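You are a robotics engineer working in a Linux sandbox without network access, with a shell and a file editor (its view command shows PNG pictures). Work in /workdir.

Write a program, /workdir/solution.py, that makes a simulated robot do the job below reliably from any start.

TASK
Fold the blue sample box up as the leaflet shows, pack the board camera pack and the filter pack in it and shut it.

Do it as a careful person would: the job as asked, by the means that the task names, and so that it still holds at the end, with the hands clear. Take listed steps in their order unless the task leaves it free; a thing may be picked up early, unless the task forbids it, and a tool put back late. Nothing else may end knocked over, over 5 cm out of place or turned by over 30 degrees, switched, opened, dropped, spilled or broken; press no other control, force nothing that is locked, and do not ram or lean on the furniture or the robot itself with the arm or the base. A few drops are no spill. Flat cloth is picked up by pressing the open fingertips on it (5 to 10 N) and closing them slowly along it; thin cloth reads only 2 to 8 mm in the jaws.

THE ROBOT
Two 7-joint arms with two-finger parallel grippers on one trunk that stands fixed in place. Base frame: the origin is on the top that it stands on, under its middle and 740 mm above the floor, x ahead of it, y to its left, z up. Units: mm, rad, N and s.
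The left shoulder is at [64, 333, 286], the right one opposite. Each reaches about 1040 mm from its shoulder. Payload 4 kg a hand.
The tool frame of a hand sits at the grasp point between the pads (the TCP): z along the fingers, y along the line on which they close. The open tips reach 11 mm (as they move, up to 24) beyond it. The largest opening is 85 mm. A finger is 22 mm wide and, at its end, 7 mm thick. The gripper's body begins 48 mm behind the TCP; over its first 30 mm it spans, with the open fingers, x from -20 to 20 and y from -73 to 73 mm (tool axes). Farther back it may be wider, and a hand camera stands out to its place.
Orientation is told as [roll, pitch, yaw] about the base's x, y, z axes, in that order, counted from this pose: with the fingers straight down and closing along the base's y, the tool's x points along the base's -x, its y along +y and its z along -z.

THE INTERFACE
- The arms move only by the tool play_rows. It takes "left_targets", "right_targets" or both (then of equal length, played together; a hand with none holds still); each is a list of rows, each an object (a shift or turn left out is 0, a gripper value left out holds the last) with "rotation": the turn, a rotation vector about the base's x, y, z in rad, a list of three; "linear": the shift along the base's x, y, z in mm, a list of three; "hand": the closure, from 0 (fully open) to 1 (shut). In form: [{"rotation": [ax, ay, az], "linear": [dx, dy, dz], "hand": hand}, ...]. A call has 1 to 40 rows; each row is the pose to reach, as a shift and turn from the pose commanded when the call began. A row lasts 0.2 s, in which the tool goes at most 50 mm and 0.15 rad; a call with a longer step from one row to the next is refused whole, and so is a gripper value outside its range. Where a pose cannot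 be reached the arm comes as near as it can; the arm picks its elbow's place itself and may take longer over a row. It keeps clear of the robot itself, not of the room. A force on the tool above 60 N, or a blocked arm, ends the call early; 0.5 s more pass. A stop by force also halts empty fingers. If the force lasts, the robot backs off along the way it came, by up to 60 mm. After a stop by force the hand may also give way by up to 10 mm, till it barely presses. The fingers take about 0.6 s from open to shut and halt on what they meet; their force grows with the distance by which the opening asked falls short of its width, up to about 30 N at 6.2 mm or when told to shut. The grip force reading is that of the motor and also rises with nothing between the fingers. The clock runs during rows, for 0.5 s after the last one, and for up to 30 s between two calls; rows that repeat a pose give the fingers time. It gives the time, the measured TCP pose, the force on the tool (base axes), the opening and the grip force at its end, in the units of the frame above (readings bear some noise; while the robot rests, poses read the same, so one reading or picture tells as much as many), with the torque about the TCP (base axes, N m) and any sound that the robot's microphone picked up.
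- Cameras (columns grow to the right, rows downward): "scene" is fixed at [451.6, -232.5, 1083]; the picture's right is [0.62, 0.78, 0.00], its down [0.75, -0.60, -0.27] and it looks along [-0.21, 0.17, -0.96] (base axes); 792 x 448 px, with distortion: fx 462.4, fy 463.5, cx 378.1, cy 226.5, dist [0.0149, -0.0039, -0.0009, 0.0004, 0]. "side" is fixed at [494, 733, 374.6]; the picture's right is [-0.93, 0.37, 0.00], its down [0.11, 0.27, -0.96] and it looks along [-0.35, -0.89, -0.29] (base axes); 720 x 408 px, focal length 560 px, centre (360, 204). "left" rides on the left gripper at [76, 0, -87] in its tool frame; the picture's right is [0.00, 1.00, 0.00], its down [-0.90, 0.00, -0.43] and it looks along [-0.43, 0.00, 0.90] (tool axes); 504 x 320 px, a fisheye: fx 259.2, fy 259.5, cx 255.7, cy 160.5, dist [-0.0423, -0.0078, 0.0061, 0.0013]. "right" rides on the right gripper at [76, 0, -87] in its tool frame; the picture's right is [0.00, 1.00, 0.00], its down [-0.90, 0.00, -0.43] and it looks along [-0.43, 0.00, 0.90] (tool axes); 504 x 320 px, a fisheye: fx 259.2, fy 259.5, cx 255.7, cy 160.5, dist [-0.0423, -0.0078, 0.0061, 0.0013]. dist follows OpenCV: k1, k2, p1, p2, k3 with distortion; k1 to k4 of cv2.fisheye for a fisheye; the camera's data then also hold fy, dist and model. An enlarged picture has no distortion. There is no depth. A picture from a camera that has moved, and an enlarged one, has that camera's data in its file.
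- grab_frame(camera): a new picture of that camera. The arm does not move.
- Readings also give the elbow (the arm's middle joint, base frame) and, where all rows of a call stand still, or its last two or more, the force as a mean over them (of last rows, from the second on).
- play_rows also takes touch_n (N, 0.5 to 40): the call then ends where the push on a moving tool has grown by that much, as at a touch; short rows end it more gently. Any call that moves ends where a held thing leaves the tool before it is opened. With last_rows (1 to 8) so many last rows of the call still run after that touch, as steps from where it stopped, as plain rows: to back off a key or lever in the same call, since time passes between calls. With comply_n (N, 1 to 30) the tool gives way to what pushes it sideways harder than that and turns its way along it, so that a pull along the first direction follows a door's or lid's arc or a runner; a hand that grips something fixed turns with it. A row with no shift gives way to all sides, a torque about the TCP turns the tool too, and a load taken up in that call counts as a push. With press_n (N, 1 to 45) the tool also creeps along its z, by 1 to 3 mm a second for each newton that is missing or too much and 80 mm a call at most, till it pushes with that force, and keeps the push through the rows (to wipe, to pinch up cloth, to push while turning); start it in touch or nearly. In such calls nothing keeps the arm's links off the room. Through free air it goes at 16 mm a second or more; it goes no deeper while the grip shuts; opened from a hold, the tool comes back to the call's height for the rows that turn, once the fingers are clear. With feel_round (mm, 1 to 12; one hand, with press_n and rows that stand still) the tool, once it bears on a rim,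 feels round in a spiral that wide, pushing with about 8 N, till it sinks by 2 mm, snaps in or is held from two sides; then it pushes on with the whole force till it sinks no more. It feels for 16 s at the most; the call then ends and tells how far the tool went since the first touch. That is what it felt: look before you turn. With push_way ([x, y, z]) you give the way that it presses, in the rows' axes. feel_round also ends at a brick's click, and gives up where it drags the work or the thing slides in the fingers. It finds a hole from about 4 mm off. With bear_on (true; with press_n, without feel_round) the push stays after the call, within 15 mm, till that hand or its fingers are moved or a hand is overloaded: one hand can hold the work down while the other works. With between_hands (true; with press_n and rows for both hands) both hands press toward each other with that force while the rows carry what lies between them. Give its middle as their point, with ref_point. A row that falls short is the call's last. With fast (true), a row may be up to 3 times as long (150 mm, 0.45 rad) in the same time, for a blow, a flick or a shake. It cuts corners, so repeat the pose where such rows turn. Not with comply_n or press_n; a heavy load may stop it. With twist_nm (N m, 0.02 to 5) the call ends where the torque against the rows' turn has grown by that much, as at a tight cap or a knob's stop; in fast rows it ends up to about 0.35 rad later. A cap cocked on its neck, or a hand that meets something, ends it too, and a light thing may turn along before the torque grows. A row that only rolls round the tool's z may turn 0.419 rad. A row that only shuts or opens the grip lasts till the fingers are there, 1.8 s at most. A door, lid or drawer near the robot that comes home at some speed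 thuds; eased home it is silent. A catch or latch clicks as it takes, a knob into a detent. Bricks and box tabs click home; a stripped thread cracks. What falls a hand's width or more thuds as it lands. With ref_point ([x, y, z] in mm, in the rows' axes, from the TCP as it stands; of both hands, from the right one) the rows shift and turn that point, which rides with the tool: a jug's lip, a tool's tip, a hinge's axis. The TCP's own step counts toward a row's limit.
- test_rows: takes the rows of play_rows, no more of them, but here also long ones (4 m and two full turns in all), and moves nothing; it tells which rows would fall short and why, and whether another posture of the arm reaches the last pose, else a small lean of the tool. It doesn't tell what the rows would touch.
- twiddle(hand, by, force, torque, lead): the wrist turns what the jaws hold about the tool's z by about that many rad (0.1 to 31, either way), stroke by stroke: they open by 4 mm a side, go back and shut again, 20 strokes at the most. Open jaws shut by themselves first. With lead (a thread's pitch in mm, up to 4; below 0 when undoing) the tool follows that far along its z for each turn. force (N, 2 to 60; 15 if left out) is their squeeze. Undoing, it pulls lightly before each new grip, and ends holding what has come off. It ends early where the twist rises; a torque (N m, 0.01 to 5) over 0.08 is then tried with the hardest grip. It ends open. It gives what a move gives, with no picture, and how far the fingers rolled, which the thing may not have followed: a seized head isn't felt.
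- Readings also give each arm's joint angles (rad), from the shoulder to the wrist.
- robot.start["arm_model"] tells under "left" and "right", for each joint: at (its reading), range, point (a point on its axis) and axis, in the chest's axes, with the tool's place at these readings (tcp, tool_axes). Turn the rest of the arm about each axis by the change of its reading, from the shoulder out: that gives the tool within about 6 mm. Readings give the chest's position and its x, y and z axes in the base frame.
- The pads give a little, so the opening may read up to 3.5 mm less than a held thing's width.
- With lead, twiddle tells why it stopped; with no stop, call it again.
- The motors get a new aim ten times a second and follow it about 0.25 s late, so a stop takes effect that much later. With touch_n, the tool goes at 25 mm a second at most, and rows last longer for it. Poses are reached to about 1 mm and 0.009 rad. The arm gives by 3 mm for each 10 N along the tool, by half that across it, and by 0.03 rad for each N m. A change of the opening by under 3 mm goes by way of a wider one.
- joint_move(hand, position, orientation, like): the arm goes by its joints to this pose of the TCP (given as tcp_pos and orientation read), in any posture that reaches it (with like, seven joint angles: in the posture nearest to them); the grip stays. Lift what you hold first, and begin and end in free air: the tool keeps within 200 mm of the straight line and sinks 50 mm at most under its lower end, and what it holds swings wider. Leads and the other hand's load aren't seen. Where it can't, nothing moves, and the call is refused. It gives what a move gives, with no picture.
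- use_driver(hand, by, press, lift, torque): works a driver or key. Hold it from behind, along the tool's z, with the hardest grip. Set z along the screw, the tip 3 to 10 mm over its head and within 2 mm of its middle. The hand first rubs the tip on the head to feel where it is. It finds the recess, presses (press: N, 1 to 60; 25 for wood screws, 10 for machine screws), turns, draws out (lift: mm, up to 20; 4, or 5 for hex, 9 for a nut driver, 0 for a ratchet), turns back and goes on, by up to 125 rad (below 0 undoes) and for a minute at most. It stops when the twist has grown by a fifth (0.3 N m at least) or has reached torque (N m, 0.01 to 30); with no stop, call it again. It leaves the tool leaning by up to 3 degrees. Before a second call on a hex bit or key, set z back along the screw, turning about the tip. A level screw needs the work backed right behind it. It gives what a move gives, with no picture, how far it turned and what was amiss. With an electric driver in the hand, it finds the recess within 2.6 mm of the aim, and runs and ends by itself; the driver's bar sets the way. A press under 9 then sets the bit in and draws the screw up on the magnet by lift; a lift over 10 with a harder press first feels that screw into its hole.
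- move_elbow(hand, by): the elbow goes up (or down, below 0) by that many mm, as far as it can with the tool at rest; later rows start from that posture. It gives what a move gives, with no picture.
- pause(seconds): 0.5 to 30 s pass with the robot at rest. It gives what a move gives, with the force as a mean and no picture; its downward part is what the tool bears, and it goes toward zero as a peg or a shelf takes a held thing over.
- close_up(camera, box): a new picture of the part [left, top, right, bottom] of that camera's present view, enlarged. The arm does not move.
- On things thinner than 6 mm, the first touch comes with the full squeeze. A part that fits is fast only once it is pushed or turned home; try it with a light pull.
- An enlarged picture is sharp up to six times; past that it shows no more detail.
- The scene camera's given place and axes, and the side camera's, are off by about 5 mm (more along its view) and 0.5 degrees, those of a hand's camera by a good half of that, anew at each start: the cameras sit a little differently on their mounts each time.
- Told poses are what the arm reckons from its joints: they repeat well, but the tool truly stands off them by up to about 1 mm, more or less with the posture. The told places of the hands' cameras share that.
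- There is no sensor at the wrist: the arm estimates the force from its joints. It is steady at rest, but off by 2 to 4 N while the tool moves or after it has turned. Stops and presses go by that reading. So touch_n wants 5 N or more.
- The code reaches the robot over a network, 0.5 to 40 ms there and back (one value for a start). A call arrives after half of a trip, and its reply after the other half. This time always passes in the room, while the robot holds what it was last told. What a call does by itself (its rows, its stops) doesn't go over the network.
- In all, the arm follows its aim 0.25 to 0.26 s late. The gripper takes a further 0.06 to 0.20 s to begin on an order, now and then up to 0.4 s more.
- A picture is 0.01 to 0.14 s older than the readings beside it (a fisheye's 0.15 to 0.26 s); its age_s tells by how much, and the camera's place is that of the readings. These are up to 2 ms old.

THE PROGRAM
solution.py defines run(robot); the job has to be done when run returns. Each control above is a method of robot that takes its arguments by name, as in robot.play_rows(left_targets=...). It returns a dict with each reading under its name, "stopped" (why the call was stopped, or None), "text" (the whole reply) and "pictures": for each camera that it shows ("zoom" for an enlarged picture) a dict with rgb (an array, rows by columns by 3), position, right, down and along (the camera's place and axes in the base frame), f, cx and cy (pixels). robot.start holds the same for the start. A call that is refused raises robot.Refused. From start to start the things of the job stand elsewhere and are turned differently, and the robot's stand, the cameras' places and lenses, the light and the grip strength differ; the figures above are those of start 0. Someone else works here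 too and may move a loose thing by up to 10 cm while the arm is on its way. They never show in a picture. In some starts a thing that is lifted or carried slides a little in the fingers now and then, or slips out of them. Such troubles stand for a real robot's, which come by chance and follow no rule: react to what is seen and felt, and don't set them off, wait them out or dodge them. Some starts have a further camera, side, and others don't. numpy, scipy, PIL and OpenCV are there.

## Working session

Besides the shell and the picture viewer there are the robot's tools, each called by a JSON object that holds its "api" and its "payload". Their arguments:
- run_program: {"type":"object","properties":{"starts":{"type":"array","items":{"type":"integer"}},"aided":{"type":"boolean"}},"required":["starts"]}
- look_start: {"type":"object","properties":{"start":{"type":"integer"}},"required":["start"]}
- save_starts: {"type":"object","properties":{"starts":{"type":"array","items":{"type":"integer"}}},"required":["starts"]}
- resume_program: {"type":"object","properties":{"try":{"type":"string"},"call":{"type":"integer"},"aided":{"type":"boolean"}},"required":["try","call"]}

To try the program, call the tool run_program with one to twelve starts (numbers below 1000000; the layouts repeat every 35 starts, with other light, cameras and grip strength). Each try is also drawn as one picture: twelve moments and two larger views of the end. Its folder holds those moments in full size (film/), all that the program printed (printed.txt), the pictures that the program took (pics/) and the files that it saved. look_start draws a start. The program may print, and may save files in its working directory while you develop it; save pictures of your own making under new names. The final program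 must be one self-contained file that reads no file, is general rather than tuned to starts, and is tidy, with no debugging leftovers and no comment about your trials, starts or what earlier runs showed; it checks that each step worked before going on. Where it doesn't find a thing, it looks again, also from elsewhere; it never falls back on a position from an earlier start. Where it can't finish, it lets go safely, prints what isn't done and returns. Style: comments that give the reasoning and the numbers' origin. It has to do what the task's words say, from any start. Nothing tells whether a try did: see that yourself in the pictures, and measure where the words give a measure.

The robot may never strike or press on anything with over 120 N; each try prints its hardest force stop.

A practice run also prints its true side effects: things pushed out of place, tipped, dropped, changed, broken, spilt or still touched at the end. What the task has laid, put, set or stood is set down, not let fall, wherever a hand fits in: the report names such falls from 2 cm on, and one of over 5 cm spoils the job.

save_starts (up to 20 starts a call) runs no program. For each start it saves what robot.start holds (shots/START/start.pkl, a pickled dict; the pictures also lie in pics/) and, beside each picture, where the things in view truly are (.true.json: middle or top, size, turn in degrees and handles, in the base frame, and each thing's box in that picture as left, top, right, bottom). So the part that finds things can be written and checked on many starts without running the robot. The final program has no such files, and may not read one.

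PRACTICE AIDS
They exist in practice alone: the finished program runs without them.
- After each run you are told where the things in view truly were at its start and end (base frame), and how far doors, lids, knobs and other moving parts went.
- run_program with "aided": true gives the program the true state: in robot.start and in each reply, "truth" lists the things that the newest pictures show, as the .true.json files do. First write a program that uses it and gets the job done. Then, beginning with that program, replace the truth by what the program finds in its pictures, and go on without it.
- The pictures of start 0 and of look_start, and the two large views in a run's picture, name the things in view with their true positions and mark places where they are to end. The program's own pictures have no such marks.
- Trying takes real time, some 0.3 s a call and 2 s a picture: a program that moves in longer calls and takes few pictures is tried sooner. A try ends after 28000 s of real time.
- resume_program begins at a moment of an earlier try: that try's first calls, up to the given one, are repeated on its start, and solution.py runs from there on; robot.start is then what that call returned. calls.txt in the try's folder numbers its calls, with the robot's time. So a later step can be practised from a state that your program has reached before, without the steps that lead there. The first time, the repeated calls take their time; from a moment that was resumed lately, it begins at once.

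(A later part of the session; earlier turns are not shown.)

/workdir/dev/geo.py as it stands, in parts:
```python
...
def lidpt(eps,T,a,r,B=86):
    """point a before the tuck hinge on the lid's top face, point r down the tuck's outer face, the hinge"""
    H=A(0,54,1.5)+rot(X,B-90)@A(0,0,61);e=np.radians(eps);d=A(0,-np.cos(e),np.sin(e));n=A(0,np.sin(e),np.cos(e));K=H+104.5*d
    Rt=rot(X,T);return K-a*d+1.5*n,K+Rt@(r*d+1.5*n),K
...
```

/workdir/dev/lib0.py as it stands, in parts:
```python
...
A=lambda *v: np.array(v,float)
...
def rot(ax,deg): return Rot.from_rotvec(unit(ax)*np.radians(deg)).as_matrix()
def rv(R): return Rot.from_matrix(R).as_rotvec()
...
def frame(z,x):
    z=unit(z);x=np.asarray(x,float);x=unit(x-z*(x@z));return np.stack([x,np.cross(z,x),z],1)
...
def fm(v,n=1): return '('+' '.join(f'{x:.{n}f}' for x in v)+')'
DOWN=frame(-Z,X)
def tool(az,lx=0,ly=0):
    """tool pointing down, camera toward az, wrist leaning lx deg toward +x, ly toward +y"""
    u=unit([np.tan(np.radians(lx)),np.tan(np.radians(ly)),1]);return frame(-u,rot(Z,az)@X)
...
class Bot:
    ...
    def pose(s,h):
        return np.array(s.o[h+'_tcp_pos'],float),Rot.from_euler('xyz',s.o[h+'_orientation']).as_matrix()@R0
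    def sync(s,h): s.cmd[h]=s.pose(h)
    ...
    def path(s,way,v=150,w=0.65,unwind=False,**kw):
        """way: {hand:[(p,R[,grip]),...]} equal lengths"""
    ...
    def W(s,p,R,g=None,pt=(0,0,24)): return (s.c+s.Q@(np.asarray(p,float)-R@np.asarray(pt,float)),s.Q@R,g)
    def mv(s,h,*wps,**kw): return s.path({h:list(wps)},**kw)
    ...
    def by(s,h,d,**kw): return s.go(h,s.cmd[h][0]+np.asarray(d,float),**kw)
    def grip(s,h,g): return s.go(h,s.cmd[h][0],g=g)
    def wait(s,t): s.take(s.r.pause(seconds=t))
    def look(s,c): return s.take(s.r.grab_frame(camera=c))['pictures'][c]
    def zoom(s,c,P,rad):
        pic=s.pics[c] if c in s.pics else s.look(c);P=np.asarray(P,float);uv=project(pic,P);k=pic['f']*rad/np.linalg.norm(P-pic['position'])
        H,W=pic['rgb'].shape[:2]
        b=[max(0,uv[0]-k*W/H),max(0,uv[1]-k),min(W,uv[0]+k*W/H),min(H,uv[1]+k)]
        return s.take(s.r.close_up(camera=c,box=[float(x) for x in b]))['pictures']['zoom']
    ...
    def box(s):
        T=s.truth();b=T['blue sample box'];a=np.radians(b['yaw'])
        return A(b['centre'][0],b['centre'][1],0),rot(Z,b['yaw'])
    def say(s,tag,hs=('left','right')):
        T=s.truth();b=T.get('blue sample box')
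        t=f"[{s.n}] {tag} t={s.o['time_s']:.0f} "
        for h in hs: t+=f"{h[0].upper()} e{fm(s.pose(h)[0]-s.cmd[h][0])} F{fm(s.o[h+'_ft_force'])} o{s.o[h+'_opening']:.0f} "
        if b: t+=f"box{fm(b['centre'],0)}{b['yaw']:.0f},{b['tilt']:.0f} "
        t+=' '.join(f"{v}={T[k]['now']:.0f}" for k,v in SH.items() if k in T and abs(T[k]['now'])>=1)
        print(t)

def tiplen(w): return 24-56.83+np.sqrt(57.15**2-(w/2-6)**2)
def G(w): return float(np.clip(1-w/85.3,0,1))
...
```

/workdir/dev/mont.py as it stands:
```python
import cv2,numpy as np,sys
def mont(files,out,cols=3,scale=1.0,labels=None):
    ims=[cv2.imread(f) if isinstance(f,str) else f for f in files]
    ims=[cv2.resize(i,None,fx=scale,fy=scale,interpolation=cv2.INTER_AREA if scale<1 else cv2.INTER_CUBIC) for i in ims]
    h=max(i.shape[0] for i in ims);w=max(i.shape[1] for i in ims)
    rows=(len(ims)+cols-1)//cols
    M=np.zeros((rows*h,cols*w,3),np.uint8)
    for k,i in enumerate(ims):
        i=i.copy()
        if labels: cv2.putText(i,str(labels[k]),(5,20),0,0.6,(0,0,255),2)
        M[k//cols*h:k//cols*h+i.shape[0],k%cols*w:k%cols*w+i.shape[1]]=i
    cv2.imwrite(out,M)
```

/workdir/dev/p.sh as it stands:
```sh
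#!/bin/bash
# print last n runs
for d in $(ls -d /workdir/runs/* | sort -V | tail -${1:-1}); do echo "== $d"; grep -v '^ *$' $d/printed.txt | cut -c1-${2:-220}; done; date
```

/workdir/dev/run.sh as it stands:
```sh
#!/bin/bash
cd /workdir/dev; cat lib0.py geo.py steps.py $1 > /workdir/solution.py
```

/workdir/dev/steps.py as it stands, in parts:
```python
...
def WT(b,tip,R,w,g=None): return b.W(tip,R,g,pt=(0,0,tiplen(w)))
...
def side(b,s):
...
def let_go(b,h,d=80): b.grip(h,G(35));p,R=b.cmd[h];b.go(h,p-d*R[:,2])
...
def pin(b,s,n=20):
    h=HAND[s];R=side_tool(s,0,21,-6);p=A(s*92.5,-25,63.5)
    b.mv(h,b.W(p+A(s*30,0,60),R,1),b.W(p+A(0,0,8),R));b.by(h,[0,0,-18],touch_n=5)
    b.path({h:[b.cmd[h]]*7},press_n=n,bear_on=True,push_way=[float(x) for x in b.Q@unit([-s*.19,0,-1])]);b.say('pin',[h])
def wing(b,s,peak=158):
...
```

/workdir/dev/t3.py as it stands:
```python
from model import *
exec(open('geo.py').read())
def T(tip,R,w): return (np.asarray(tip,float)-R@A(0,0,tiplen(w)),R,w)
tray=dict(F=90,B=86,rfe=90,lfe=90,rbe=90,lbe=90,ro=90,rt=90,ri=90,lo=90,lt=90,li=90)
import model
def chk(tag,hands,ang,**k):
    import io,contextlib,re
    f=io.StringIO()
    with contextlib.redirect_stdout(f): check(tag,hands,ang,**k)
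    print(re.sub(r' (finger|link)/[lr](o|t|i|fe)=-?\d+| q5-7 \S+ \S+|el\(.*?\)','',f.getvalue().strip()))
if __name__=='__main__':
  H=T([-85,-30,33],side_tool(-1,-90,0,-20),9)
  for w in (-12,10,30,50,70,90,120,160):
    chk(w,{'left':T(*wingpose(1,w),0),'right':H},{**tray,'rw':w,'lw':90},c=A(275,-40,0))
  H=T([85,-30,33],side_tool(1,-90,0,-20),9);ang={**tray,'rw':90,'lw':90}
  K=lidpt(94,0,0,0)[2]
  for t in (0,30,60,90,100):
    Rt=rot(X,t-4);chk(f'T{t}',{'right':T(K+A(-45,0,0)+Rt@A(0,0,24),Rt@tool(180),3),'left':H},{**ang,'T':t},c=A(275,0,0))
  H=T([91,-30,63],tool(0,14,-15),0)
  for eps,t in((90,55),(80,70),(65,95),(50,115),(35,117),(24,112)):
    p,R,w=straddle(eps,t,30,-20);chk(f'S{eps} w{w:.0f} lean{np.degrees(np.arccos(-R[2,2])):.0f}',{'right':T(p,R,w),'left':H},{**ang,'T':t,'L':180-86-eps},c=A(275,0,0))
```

View /workdir/dev/a.png

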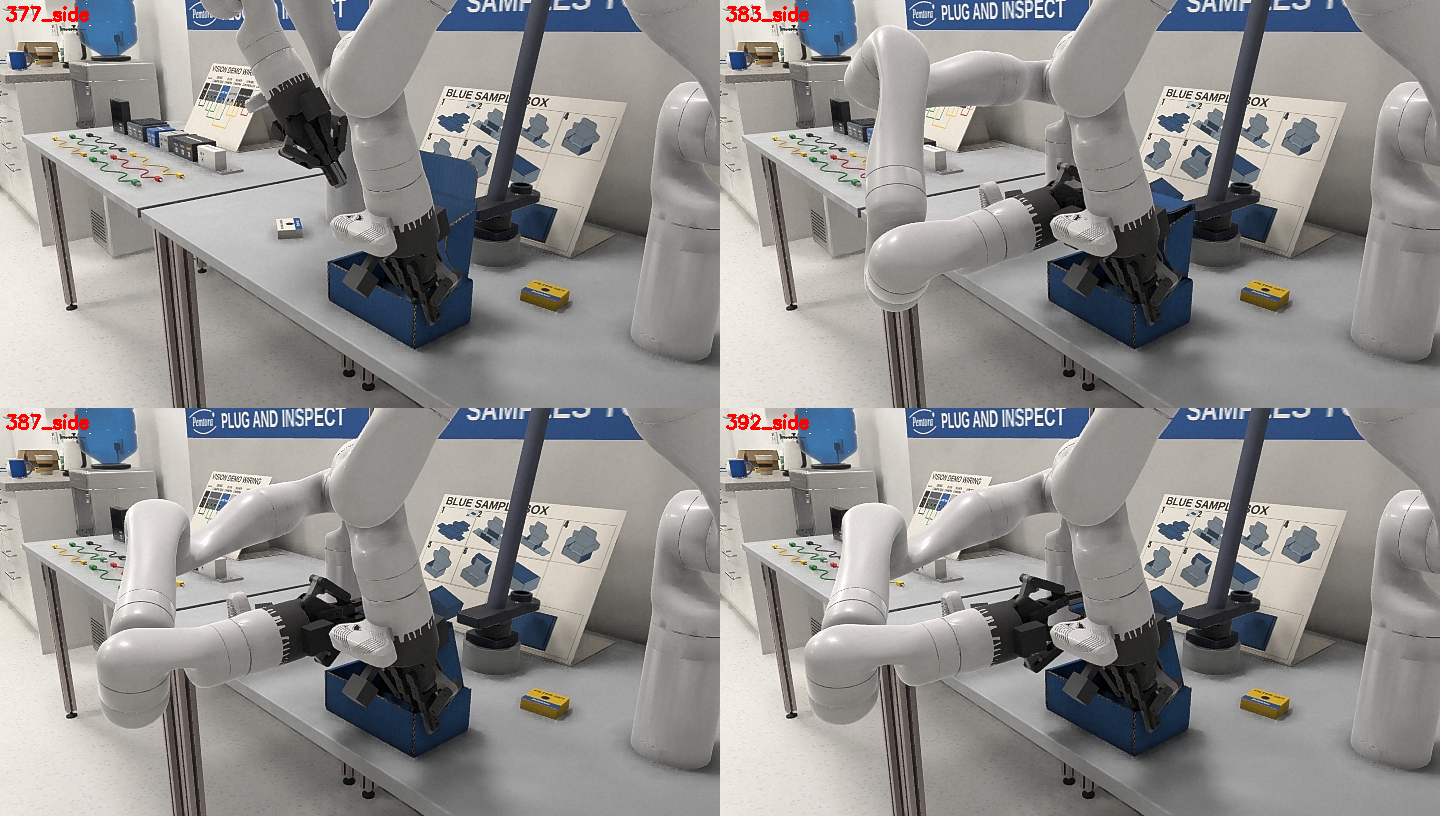

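```bash
cd /workdir/dev
cat >> geo.py <<'E'
def astride(eps,T,lean,w,B=91,depth=None):
    """tip middle and tool axes with the back fingertip on the lid, the front one on the tuck"""
    K=lidpt(eps,T,0,0,B)[2];Rl=rot(X,lean);aA=np.radians(90-eps+lean*-1);aB=np.radians(180-T)-aA
    apex=K+1.5/np.sin((aA+aB)/2)*(rot(X,-np.degrees(aB-aA)/2)@Rl@Z)
    d=depth or w/(np.tan(aA)+np.tan(aB))
    return apex+Rl@A(0,d*np.tan(aA)-w/2,-d),Rl@tool(180)
E
cat >> steps.py <<'E'
def shut(b,h='right',x=-35):
    def P(eps,T,lean,w,d=None):
        p,R=astride(eps,T,lean,w,depth=d);return WT(b,p+x*X,R,w,G(w))
    p,R=astride(90,55,0,85,depth=22);p=p+A(x,30,0)
    b.mv(h,WT(b,p+A(0,0,75),R,85,0),WT(b,p,R,85));b.say('astride',[h])
    b.mv(h,*[P(e,55,0,85,np.interp(e,(48,90),(9,22))) for e in np.linspace(88,48,6)],v=60);b.look('scene');b.look('side');b.say('eps48',[h])
    b.mv(h,*[P(48,55,0,w,9) for w in np.linspace(80,34,10)],v=40);b.look('scene');b.say('narrow',[h])
    b.mv(h,*[P(e,T,l,34) for e,T,l in np.linspace((48,70,0),(42,118,16),7)],v=40);b.look('scene');b.look('side');b.say('T118',[h])
    b.mv(h,*[P(e,T,l,34) for e,T,l in np.linspace((38,118,20),(23,112,30),4)],v=40);b.look('scene');b.look('side');b.say('entered',[h])
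    def Pa(eps,lean,w):
        R=rot(X,lean)@tool(180);return WT(b,lidpt(eps,90,28,0,90)[0]+x*X+rot(X,lean)@A(0,-w/2,0),R,w,G(w))
    b.mv(h,Pa(22,15,38),Pa(20,0,44),Pa(14,0,44),Pa(8,0,44),Pa(3,0,44),v=40);b.look('scene');b.say('eps3',[h])
    b.by(h,[0,0,-12],touch_n=8,v=15);b.wait(3);b.look('scene');b.say('pressed',[h]);print(b.Q.T@(b.pose(h)[0]+tiplen(44)*b.pose(h)[1][:,2]-b.c))
    b.by(h,[0,0,60]);b.look('scene');b.say('off',[h])
E
cat > t4.py <<'E'
from t3 import *
H=T([92.5,-25,63.5],tool(0,21,-6),0);ang={**tray,'rw':92,'lw':92,'B':91}
for e,t,l,w,d in ((88,55,0,85,22),(48,55,0,85,9),(48,55,0,34,9),(48,70,0,34,None),(45,94,8,34,None),(42,118,16,34,None),(23,112,30,34,None)):
    p,R=astride(e,t,l,w,depth=d);chk((e,t),{'right':T(p+A(-35,0,0),R,w),'left':H},{**ang,'T':t,'L':89-e},c=A(275,40,0))
E
python3 t4.py
cat > e20.py <<'E'
def run(robot):
    b=Bot(robot);W=b.W;b.c=A(275,40,0);h='right'
    def P(eps,t,r=24,g=None): Rt=rot(X,t+90-eps);return b.W(lidpt(eps,0,0,0)[2]-50*X+Rt@A(0,0,r),Rt@tool(180),g)
    b.mv(h,*[P(94,t) for t in range(90,59,-10)]);b.grip(h,G(25));b.mv(h,P(94,60,90));b.look('scene');b.say('tuck free',[h])
    b.mv(h,W([-60,0,270],tool(180)))
    let_go(b,'left',60);b.mv('left',W([135,-60,130],tool(-45,10,-10),1));pin(b,1,25)
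    shut(b)
    b.by('left',[0,30,80]);b.sync('left');b.mv('left',W([250,-30,250],tool(0)));b.mv('right',W([-250,-30,250],tool(180)));b.wait(20);b.look('scene');b.say('end',[]);b.zoom('side',[275,40,30],100)
    print(' '*3000)
E
./run.sh e20.py
```

```text
(88, 55) R wd433 xmax339 -2.6)  finger/L=0 finger/T=1 | L wd297 xmax379 -1.1)  | HH=46
(48, 55) R wd459 xmax399 -2.5)  finger/L=0 | L wd297 xmax379 -1.1)  | HH=41
(48, 55) R wd450 xmax363 -2.4)  finger/L=0 finger/T=-4 | L wd297 xmax379 -1.1)  | HH=45
(48, 70) R wd449 xmax363 -2.4)  finger/L=0 finger/T=0 | L wd297 xmax379 -1.1)  | HH=45
(45, 94) R wd468 xmax392 -2.4)  finger/L=0 finger/T=1 | L wd297 xmax379 -1.1)  | HH=41
(42, 118) R wd487 xmax436 -2.3)  finger/L=0 finger/T=0 | L wd297 xmax379 -1.1)  | HH=35
(23, 112) R wd538 xmax529 -1.9)  finger/L=0 finger/T=0 | L wd297 xmax379 -1.1)  | HH=31
```

```bash
cd /workdir/dev; python3 - <<'E'
s=open('steps.py').read()
s=s.replace("P(e,55,0,85,np.interp(e,(48,90),(9,22))) for e in np.linspace(88,48,6)","P(e,55,np.interp(e,(44,88),(-10,0)),85,np.interp(e,(44,90),(9,22))) for e in np.linspace(88,44,6)")
s=s.replace("P(48,55,0,w,9)","P(44,55,-10,w,9)").replace("np.linspace((48,70,0),(42,118,16),7)","np.linspace((44,62,-9),(42,118,16),8)")
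open('steps.py','w').write(s)
E
./run.sh e20.py; sed -n 329,335p ../runs/030_start32/calls.txt
```

```text
329 666.3 s pause
330 666.3 s grab_frame
331 666.4 s grab_frame
332 668.2 s play_rows
333 671.7 s pause
334 671.7 s grab_frame
335 671.7 s grab_frame
```

{"api": "resume_program", "payload": {"try": "030_start32", "call": 331, "aided": true}}

```text
start 32: the program ran to its end; ended at 728 s after 36 calls; force stops 0; side effects: none; picture: runs/031_start32/film.png
truly, at the start (base frame, mm): blue sample box middle [251.0, -30.0, 2.0], turned 104.0 degrees; board camera pack middle [208.0, -333.0, 10.0], turned -120.0 degrees; blue sample box inside top [247.0, -31.0, 3.0], turned 104.0 degrees; filter pack middle [81.0, 159.0, 9.0], turned 98.0 degrees; blue sample box front wall middle [333.0, -10.0, 2.0], turned to 0.0 degrees (shut 90.0, open 0.0); blue sample box right front ear middle [307.0, 95.0, 2.0], turned to -0.0 degrees (shut 90.0, open 0.0); blue sample box left front ear middle [357.0, -116.0, 2.0], turned to -0.0 degrees (shut 90.0, open 0.0)
truly, at the end (base frame, mm): blue sample box middle [281.0, 37.0, 2.0], turned 93.0 degrees; board camera pack middle [208.0, -333.0, 10.0], turned -120.0 degrees; filter pack middle [81.0, 159.0, 9.0], turned 98.0 degrees; blue sample box left wall top middle [285.0, -48.0, 63.0], turned to 80.7 degrees (shut 90.0, open 0.0); blue sample box right wall top middle [276.0, 122.0, 63.0], turned to 81.4 degrees (shut 90.0, open 0.0); blue sample box left outer wall middle [286.0, -52.0, 32.0], turned to 89.6 degrees (shut 90.0, open 0.0); blue sample box left lid wing middle [284.0, -40.0, 38.0], turned to 91.9 degrees (shut 90.0, open 0.0); blue sample box left inner wall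 middle [285.0, -45.0, 34.0], turned to 98.5 degrees (shut 90.0, open 0.0); blue sample box right outer wall middle [276.0, 125.0, 32.0], turned to 89.6 degrees (shut 90.0, open 0.0); blue sample box right front ear middle [307.0, 123.0, 31.0], turned to 89.5 degrees (shut 90.0, open 0.0); blue sample box left back ear middle [256.0, -50.0, 30.0], turned to 89.5 degrees (shut 90.0, open 0.0); blue sample box right lid wing middle [276.0, 113.0, 38.0], turned to 91.3 degrees (shut 90.0, open 0.0); blue sample box right inner wall middle [276.0, 118.0, 34.0], turned to 97.8 degrees (shut 90.0, open 0.0); blue sample box lid middle [281.0, 37.0, 60.0], turned to 91.3 degrees (shut 90.0, open 0.0); blue sample box front wall middle [335.0, 40.0, 32.0], turned to 89.1 degrees (shut 90.0, open 0.0); blue sample box tuck flap middle [332.0, 39.0, 31.0], turned to 88.3 degrees (shut 90.0, open 0.0)
truly, parts that move: blue sample box front wall turns from 90 (shut) to 0 (open) degrees: 0 at the start, 0 to 89.7 on the way, 89.1 at the end; blue sample box right front ear turns from 90 (shut) to 0 (open) degrees: -0 at the start, -0 to 89.5 on the way, 89.5 at the end; blue sample box left front ear turns from 90 (shut) to 0 (open) degrees: -0 at the start, -0 to 89.5 on the way, 89.5 at the end; blue sample box right wall top turns from 90 (shut) to 0 (open) degrees: 83.3 at the start, 81.4 to 83.3 on the way, 81.4 at the end; blue sample box left wall top turns from 90 (shut) to 0 (open) degrees: 81.1 at the start, 80.7 to 81.1 on the way, 80.7 at the end; blue sample box left inner wall turns from 90 (shut) to 0 (open) degrees: 99.3 at the start, 98.5 to 99.4 on the way, 98.5 at the end; blue sample box right inner wall turns from 90 (shut) to 0 (open) degrees: 97.1 at the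 start, 97.1 to 98.2 on the way, 97.8 at the end; blue sample box right outer wall turns from 90 (shut) to 0 (open) degrees: 90.3 at the start, 89.6 to 90.4 on the way, 89.6 at the end
```

```bash
cd /workdir/dev; cat > q.sh <<'E'
#!/bin/bash
./p.sh ${1:-1} 200 | sed -E 's/ (F=90|F=89|[lr][fb]e=(90|89)|[lr]o=(90|89)|[lr]t=8.|[lr]i=9.)//g'
E
chmod +x q.sh; ./q.sh; python3 - <<'E'
from mont import *
import glob,os
d=sorted(glob.glob('/workdir/runs/*'))[-1]
f=sorted(glob.glob(d+'/pics/*side.png')+glob.glob(d+'/pics/*zoom.png'))[-4:]
mont(f,'a.png',2,1,[x[-14:] for x in f])
E
```

```text
== /workdir/runs/031_start32
[4] tuck free t=670 R e(-0.5 -0.2 -0.4) F(1.3 0.1 -1.1) o25 box(275 40 2)90,0 B=86 rw=91 lw=92 T=57
[11] pin t=682 L e(0.0 0.0 0.0) F(-3.1 1.2 25.3) o0 box(275 40 2)90,0 B=86 rw=91 lw=92 T=57
[12] astride t=684 R e(-1.0 0.3 -0.9) F(1.4 -0.5 -0.6) o85 box(275 40 2)90,0 B=86 rw=91 lw=92 T=57
[15] eps48 t=687 R e(-0.9 0.3 0.1) F(-0.3 1.8 1.0) o85 box(280 37 2)93,0 L=40 rw=91 lw=92 T=57
[17] narrow t=690 R e(1.0 0.5 1.6) F(4.6 -0.3 2.1) o32 box(282 36 2)94,0 L=40 rw=91 lw=92 T=77
   >> stopped in row 4 (right hand): the held thing left the tool; the commanded pose is now the measured one
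[20] T118 t=691 R e(0.0 0.0 0.0) F(2.7 1.1 2.3) o35 box(282 36 2)94,0 L=39 rw=91 lw=92 T=82
[23] entered t=693 R e(-0.2 0.8 1.6) F(4.1 1.7 3.4) o36 box(281 37 2)93,0 L=60 rw=91 lw=92 T=122
[25] eps3 t=696 R e(-1.1 -0.2 0.3) F(1.8 1.1 1.3) o44 box(281 37 2)93,0 L=84 rw=91 lw=92 T=95
[28] pressed t=701 R e(0.0 0.0 0.1) F(-0.9 -0.6 2.1) o44 box(281 37 2)93,0 L=91 rw=91 lw=92 T=88
[-35.6 -43.8  60.8]
[30] off t=702 R e(-1.1 0.0 -0.6) F(-0.8 -0.4 -0.5) o44 box(281 37 2)93,0 L=91 rw=91 lw=92 T=88
[35] end t=728 box(281 37 2)93,0 L=91 rw=91 lw=92
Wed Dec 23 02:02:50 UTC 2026
```

View /workdir/dev/a.png

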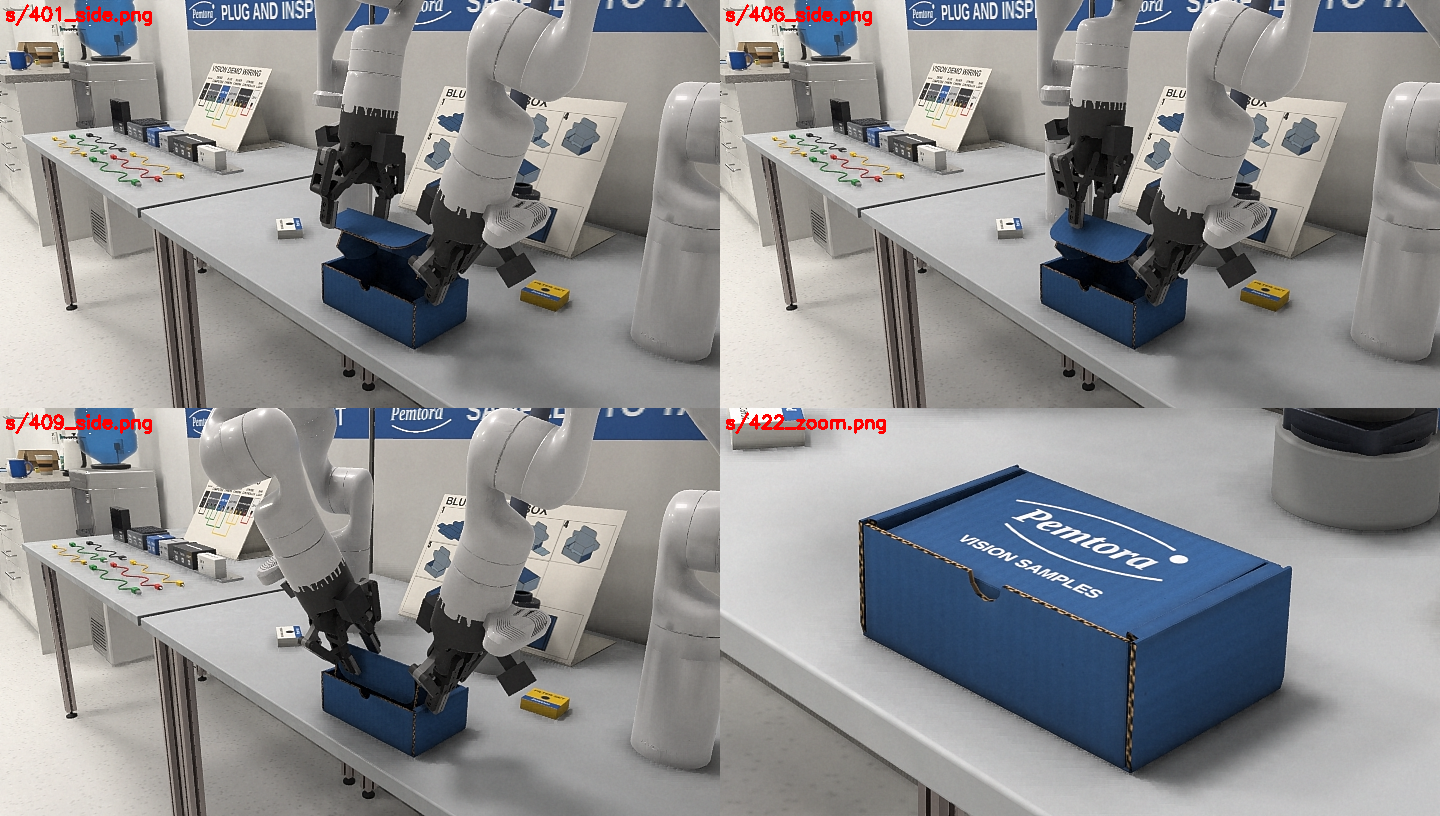

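```bash
cd /workdir/dev
cat > map.py <<'E'
import json,glob,numpy as np,cv2,pickle
HALF=[(0,-104.5),(10.5,-115),(85,-114),(109,-111.5),(134.5,-97),(134.5,-55.3),(149.5,-55.3),(156,-51),(214.3,-48.3),(217.5,-38),(217.5,38),(214.3,48.3),(156,51),(149.5,55.3),(134.5,55.3),(134.5,97),(109,111.5),(85,113),(78,117),(100,127),(115,143),(128.5,160),(128.5,194),(78.5,212),(72.5,219.5),(72.5,256),(67,269),(54.5,274)]
OUT=np.array(HALF+[(-x,y) for x,y in HALF[::-1]])
def truth(n):
    T={}
    for f in glob.glob(f'/workdir/shots/{n}/**/*.true.json',recursive=True):
        d=json.load(open(f))
        for t in (d if isinstance(d,list) else d['things']): T[t['name']]=t
    return T
def place(P,c,yaw):
    a=np.radians(yaw);return np.asarray(P)@np.array([[np.cos(a),np.sin(a)],[-np.sin(a),np.cos(a)]])+np.asarray(c)[:2]
if __name__=='__main__':
  tiles=[];k=.23
  for n in range(35):
    T=truth(n);im=np.full((150,300,3),255,np.uint8);px=lambda P:np.int32(np.c_[150+np.atleast_2d(P)[:,1]*k,35+np.atleast_2d(P)[:,0]*k])
    b=T['blue sample box'];cv2.fillPoly(im,[px(place(OUT,b['centre'],b['yaw']))],(230,170,110))
    cv2.polylines(im,[px(place(OUT,(262,0),90))],True,(150,150,150))
    for c,r in(((0,0),50),((60,330),46),((60,-330),46)): cv2.circle(im,tuple(px(np.array(c))[0]),int(r*k),(0,0,0))
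    s=f"{n} c{b['centre'][0]:.0f},{b['centre'][1]:.0f} {b['yaw']:.0f}"
    for nm,L,col in(('board camera pack',70,(0,0,200)),('filter pack',56,(0,170,220))):
        if nm in T:
            t=T[nm];cv2.fillPoly(im,[px(place(np.array([(1,1),(1,-1),(-1,-1),(-1,1)])*(L/2,24),t['centre'],t['yaw']))],col);s+=f" | {t['centre'][0]:.0f},{t['centre'][1]:.0f},{t['yaw']:.0f}"
        else: s+=' | ?'
    cv2.putText(im,str(n),(3,14),0,.5,(0,0,0));cv2.rectangle(im,(0,0),(299,149),(0,0,0));tiles.append(im);print(s)
  cv2.imwrite('a.png',np.vstack([np.hstack(tiles[i:i+5]) for i in range(0,35,5)]))
E
python3 map.py
```

```text
0 c169,-107 96 | 215,-410,-5 | 93,232,-19
1 c246,-209 82 | 184,-546,66 | 288,59,60
2 c41,155 -90 | 130,540,-53 | 107,-147,-130
3 c255,-78 108 | 253,-407,-130 | 290,231,-64
4 c184,39 61 | 287,-353,63 | 280,334,-78
5 c217,-13 111 | 181,-289,-172 | 180,337,-45
6 c192,81 113 | 175,-230,-21 | 216,314,-22
7 c235,-133 77 | 159,-620,148 | 151,235,-88
8 c253,19 62 | 267,-218,63 | 159,387,-75
9 c306,-145 93 | 205,-430,144 | 268,149,-35
10 c231,-135 84 | 307,-521,63 | 101,206,88
11 c219,-59 89 | 278,-364,178 | 195,237,119
12 c235,-97 63 | 201,-406,30 | 183,307,131
13 c174,-100 85 | 60,-530,-166 | 208,199,174
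14 c246,-61 97 | 309,-397,-74 | 165,350,75
15 c195,-91 73 | 155,-405,148 | 125,147,-168
16 c230,-105 110 | 189,-387,2 | 230,314,-150
17 c149,5 90 | 224,-381,-150 | 228,278,23
18 c238,76 89 | 183,-192,65 | 275,378,-26
19 c156,26 58 | 193,-241,-10 | 154,256,-118
20 c244,33 76 | 133,-228,-66 | 157,261,-94
21 c216,-94 55 | 265,-359,146 | 102,195,154
22 c196,-65 55 | 236,-310,51 | 239,217,-5
23 c87,-174 -93 | 134,143,-48 | 241,-419,104
24 c195,-58 121 | 230,-406,-59 | 184,201,-26
25 c193,-131 123 | 193,-599,-147 | 289,92,-152
26 c94,-157 -102 | 61,193,-129 | 206,-406,76
27 c191,-70 104 | 258,-422,14 | 74,195,-122
28 c253,-43 74 | 234,-480,-102 | 191,235,107
29 c146,63 102 | 84,-229,30 | 206,298,-46
30 c202,-113 113 | 190,-424,71 | 55,127,103
31 c31,161 -72 | 157,450,-127 | -3,-113,-123
32 c251,-30 104 | 208,-333,-120 | 81,159,98
33 c85,164 -72 | 224,469,41 | 191,-206,154
34 c237,78 67 | 123,-179,-83 | 180,387,-147
```

View /workdir/dev/a.png

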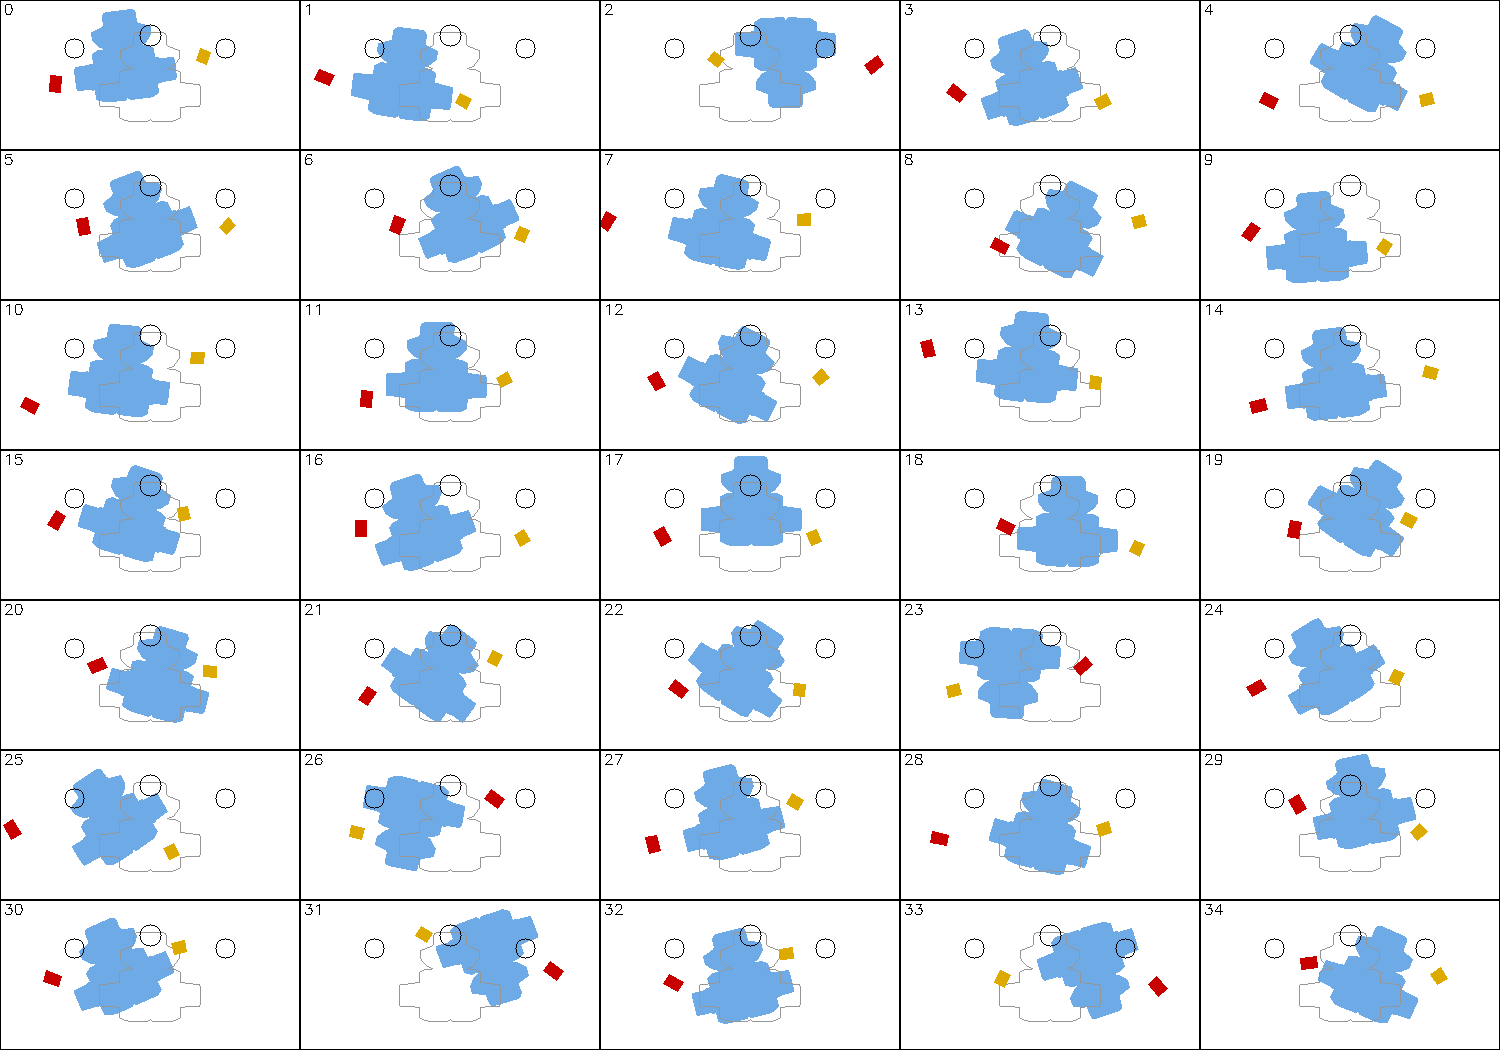

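```bash
cd /workdir/dev; cat > e21.py <<'E'
def run(robot):
    b=Bot(robot);h='right'
    b.mv('left',(A(250,480,330),frame(-Z,rot(Z,60)@X)),unwind=True)
    def stroke(pt,d,turn,n,v,w=70,az0=0):
        b.look('scene');c,Q=b.box();P=c+Q@A(*pt,0);R=frame(-Z,rot(Z,az0)@X);L=tiplen(w)
        b.mv(h,(P+A(0,0,L+60),R,G(w)),(P+A(0,0,L+10),R),unwind=True);b.by(h,[0,0,-15],touch_n=5)
        b.path({h:[b.cmd[h]]*3},press_n=n);p=b.cmd[h][0]
        b.path({h:[(p+A(*d,0)*k/4,rot(Z,turn*k/4)@R) for k in range(1,5)]},v=v,w=.65*v/150,press_n=n);b.say('',[h]);b.by(h,[0,0,40]);b.look('scene')
        c2,Q2=b.box();P2=c2+Q2@A(*pt,0);print('   stroke',d,turn,n,v,'-> moved',fm(P2-P),'turned',round(np.degrees(rv(Q2@Q.T)[2]),1))
    stroke((0,160),(0,-60),0,14,50,az0=-90);stroke((0,160),(0,60),0,14,150,az0=-90);stroke((0,160),(0,-60),0,6,150,az0=-90)
    stroke((0,160),(0,0),50,14,150,az0=-90);stroke((0,160),(0,0),-50,14,50,az0=-60);stroke((0,160),(0,-60),0,35,150,w=0,az0=-90)
    stroke((0,160),(0,60),0,14,240,az0=-90)
    b.look('side');print(' '*3000)
E
./run.sh e21.py; ls ../shots/{2,23,26,31,33}/pics | grep -c side.png; python3 - <<'E'
from mont import *
import glob
f=[glob.glob(f'/workdir/shots/{n}/pics/*scene.png')[0] for n in (2,23,26,31)]+sum([glob.glob(f'/workdir/shots/{n}/pics/*side.png') for n in (2,23,26,31,33)],[])[:2]
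mont(f,'a.png',2,.9,[x[15:] for x in f])
E
```

```text
5
```

{"api": "run_program", "payload": {"starts": [2], "aided": true}}

```text
start 2: the program ran to its end; ended at 55 s after 41 calls; force stops 1, the hardest at 60 N; side effects: sample box lid is still touched; picture: runs/032_start2/film.png
truly, at the start (base frame, mm): blue sample box middle [41.0, 155.0, 2.0], turned -90.0 degrees; board camera pack middle [130.0, 540.0, 10.0], turned -53.0 degrees; blue sample box inside top [45.0, 155.0, 3.0], turned -90.0 degrees; filter pack middle [107.0, -147.0, 9.0], turned -130.0 degrees; leaflet middle [466.0, 82.0, 133.0], turned -95.0 degrees; blue sample box tuck flap middle [288.0, 155.0, 2.0], turned to -0.0 degrees (shut 90.0, open 0.0); blue sample box right lid wing middle [209.0, 56.0, 2.0], turned to 0.0 degrees (shut 90.0, open 0.0); blue sample box lid middle [209.0, 155.0, 2.0], turned to -0.0 degrees (shut 90.0, open 0.0); blue sample box right back ear middle [124.0, 46.0, 2.0], turned to 0.0 degrees (shut 90.0, open 0.0); blue sample box back wall middle [126.0, 155.0, 2.0], turned to -0.0 degrees (shut 90.0, open 0.0); blue sample box left lid wing middle [209.0, 254.0, 2.0], turned to 0.0 degrees (shut 90.0, open 0.0); blue sample box right wall top middle [41.0, 2.0, 2.0], turned to 0.0 degrees (shut 90.0, open 0.0); blue sample box right outer wall middle [41.0, 36.0, 2.0], turned to -0.0 degrees (shut 90.0, open 0.0); blue sample box right inner wall middle [41.0, -31.0, 2.0], turned to 0.0 degrees (shut 90.0, open 0.0); blue sample box left back ear middle [124.0, 264.0, 2.0], turned to 0.0 degrees (shut 90.0, open 0.0)
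truly, at the end (base frame, mm): blue sample box middle [49.0, 95.0, 2.0], turned -95.0 degrees; board camera pack middle [130.0, 540.0, 10.0], turned -53.0 degrees; blue sample box inside top [53.0, 94.0, 3.0], turned -95.0 degrees; filter pack middle [107.0, -147.0, 9.0], turned -130.0 degrees; blue sample box lid middle [216.0, 80.0, 2.0], turned to 0.0 degrees (shut 90.0, open 0.0); blue sample box back wall middle [134.0, 87.0, 2.0], turned to -0.1 degrees (shut 90.0, open 0.0); blue sample box tuck flap middle [295.0, 74.0, 2.0], turned to 0.5 degrees (shut 90.0, open 0.0); blue sample box right lid wing middle [208.0, -19.0, 2.0], turned to 0.8 degrees (shut 90.0, open 0.0); blue sample box left lid wing middle [225.0, 179.0, 2.0], turned to 0.5 degrees (shut 90.0, open 0.0); blue sample box right back ear middle [123.0, -21.0, 2.0], turned to 0.7 degrees (shut 90.0, open 0.0); blue sample box left back ear middle [141.0, 196.0, 2.0], turned to 0.5 degrees (shut 90.0, open 0.0); blue sample box right outer wall middle [39.0, -24.0, 2.0], turned to 0.1 degrees (shut 90.0, open 0.0); blue sample box left outer wall middle [59.0, 213.0, 2.0], turned to 0.0 degrees (shut 90.0, open 0.0); blue sample box right wall top middle [36.0, -58.0, 2.0], turned to 0.0 degrees (shut 90.0, open 0.0); blue sample box left wall top middle [62.0, 247.0, 2.0], turned to 0.0 degrees (shut 90.0, open 0.0); blue sample box front wall middle [-35.0, 102.0, 2.0], turned to 0.0 degrees (shut 90.0, open 0.0)
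truly, parts that move: blue sample box tuck flap turns from 90 (shut) to 0 (open) degrees: -0 at the start, -0 to 0.5 on the way, 0.5 at the end; blue sample box right lid wing turns from 90 (shut) to 0 (open) degrees: 0 at the start, 0 to 0.8 on the way, 0.8 at the end; blue sample box lid turns from 90 (shut) to 0 (open) degrees: -0 at the start, -0 to 0.1 on the way, 0 at the end; blue sample box right back ear turns from 90 (shut) to 0 (open) degrees: 0 at the start, 0 to 0.7 on the way, 0.7 at the end; blue sample box back wall turns from 90 (shut) to 0 (open) degrees: -0 at the start, -0.1 to -0 on the way, -0.1 at the end; blue sample box left lid wing turns from 90 (shut) to 0 (open) degrees: 0 at the start, 0 to 0.5 on the way, 0.5 at the end; blue sample box right wall top turns from 90 (shut) to 0 (open) degrees: 0 at the start, 0 to 0.1 on the way, 0 at the end; blue sample box right outer wall turns from 90 (shut) to 0 (open) degrees: -0 at the start, -0 to 0.1 on the way, 0.1 at the end
```

```bash
cd /workdir/dev; ./q.sh
```

```text
== /workdir/runs/032_start2
[6]  t=18 R e(0.0 0.0 0.0) F(0.4 5.4 10.4) o72 box(43 112 2)-91,0 
   >> stopped in row 2 (right hand): the held thing left the tool; the commanded pose is now the measured one
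   stroke (0, -60) 0 14 50 -> moved (1.9 -49.6 0.0) turned -2.0
[13]  t=25 R e(0.0 0.0 0.0) F(1.3 -6.0 12.2) o72 box(44 153 2)-89,0 
   >> stopped in row 2 (right hand): the held thing left the tool; the commanded pose is now the measured one
   stroke (0, 60) 0 14 150 -> moved (1.1 50.4 0.0) turned 3.0
[20]  t=31 R e(0.0 0.0 0.0) F(1.8 2.8 4.0) o70 box(46 124 2)-93,0 
   stroke (0, -60) 0 6 150 -> moved (1.8 -40.2 0.0) turned -4.0
[27]  t=38 R e(0.0 0.0 0.0) F(-2.7 -1.1 12.9) o72 box(46 124 2)-93,0 
   >> stopped in row 2 (right hand): the held thing left the tool; the commanded pose is now the measured one
   stroke (0, 0) 50 14 150 -> moved (0.0 0.0 0.0) turned 0.0
[34]  t=49 R e(0.0 0.0 0.0) F(0.3 0.3 13.5) o72 box(46 124 2)-93,0 
   >> stopped in row 2 (right hand): the held thing left the tool; the commanded pose is now the measured one
   stroke (0, 0) -50 14 50 -> moved (0.0 0.0 0.0) turned 0.0
   >> stopped in row 4 (right hand): the force on the tool passed its limit at 60 N (the readings are from after the stop); the commanded pose is now the measured one
[41] FORCE t=55 L e(-0.5 -0.3 0.3) F(2.5 -4.8 -1.1) o85 R e(0.0 0.0 0.0) F(-1.6 -0.6 2.0) o0 box(49 95 2)-95,0 
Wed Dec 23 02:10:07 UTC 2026
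```

View /workdir/dev/a.png

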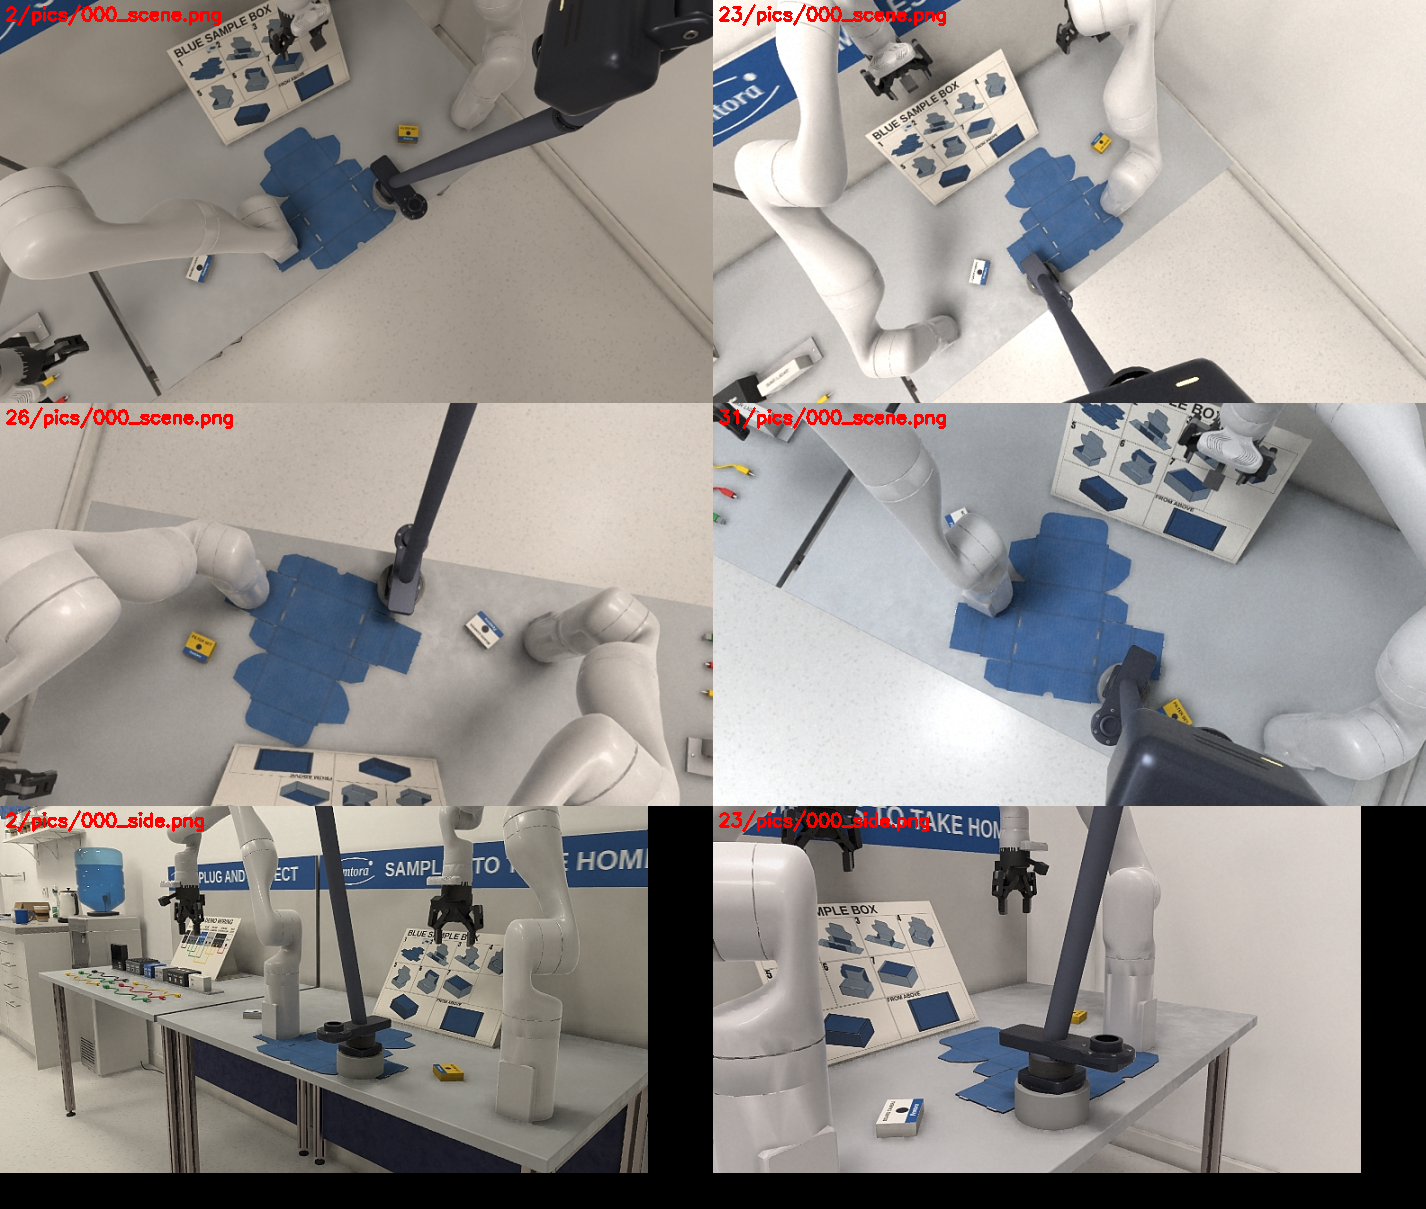

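```bash
cd /workdir/dev
cat > e22.py <<'E'
def run(robot):
    b=Bot(robot);W=b.W;h='left'
    def P(y,z,tilt): R=rot(X,-tilt);return W(A(62,y,z)+R@A(0,0,35),R@DOWN)
    def arc(th,r=108,yh=54): t=np.radians(th);return P(yh-r*np.cos(t),1.5+r*np.sin(t),min(th,20))
    b.mv(h,*[arc(t,106.5,40) for t in range(55,113,8)],v=80);b.look('scene');b.look('side');b.say('111',[h])
    for z in (85,66,56,50):
        b.mv(h,P(78,z,22),v=40);b.look('scene');b.say(f'z{z}',[h])
    b.wait(6);b.look('side');b.say('held',[h])
    b.mv(h,P(70,90,15),P(10,116,-10),P(-30,116,-22),v=80);b.look('scene');b.look('side');b.say('hang',[h])
    b.mv(h,P(-68,98,-12),v=60);b.look('scene');b.say('98',[h])
    b.mv(h,P(-72,83,0),v=60);b.look('scene');b.look('side');b.say('83',[h])
    b.mv(h,P(-45,62,0),v=60);b.look('scene');b.say('62',[h])
    b.mv(h,P(-15,30,0),P(-7,1.5,0),v=60);b.wait(4);b.look('scene');b.say('down',[h])
    b.grip(h,G(50));b.by(h,[0,0,60]);b.look('scene');b.say('free',[h])
    print(' '*3000)
E
./run.sh e22.py
```

```text
(no output)
```

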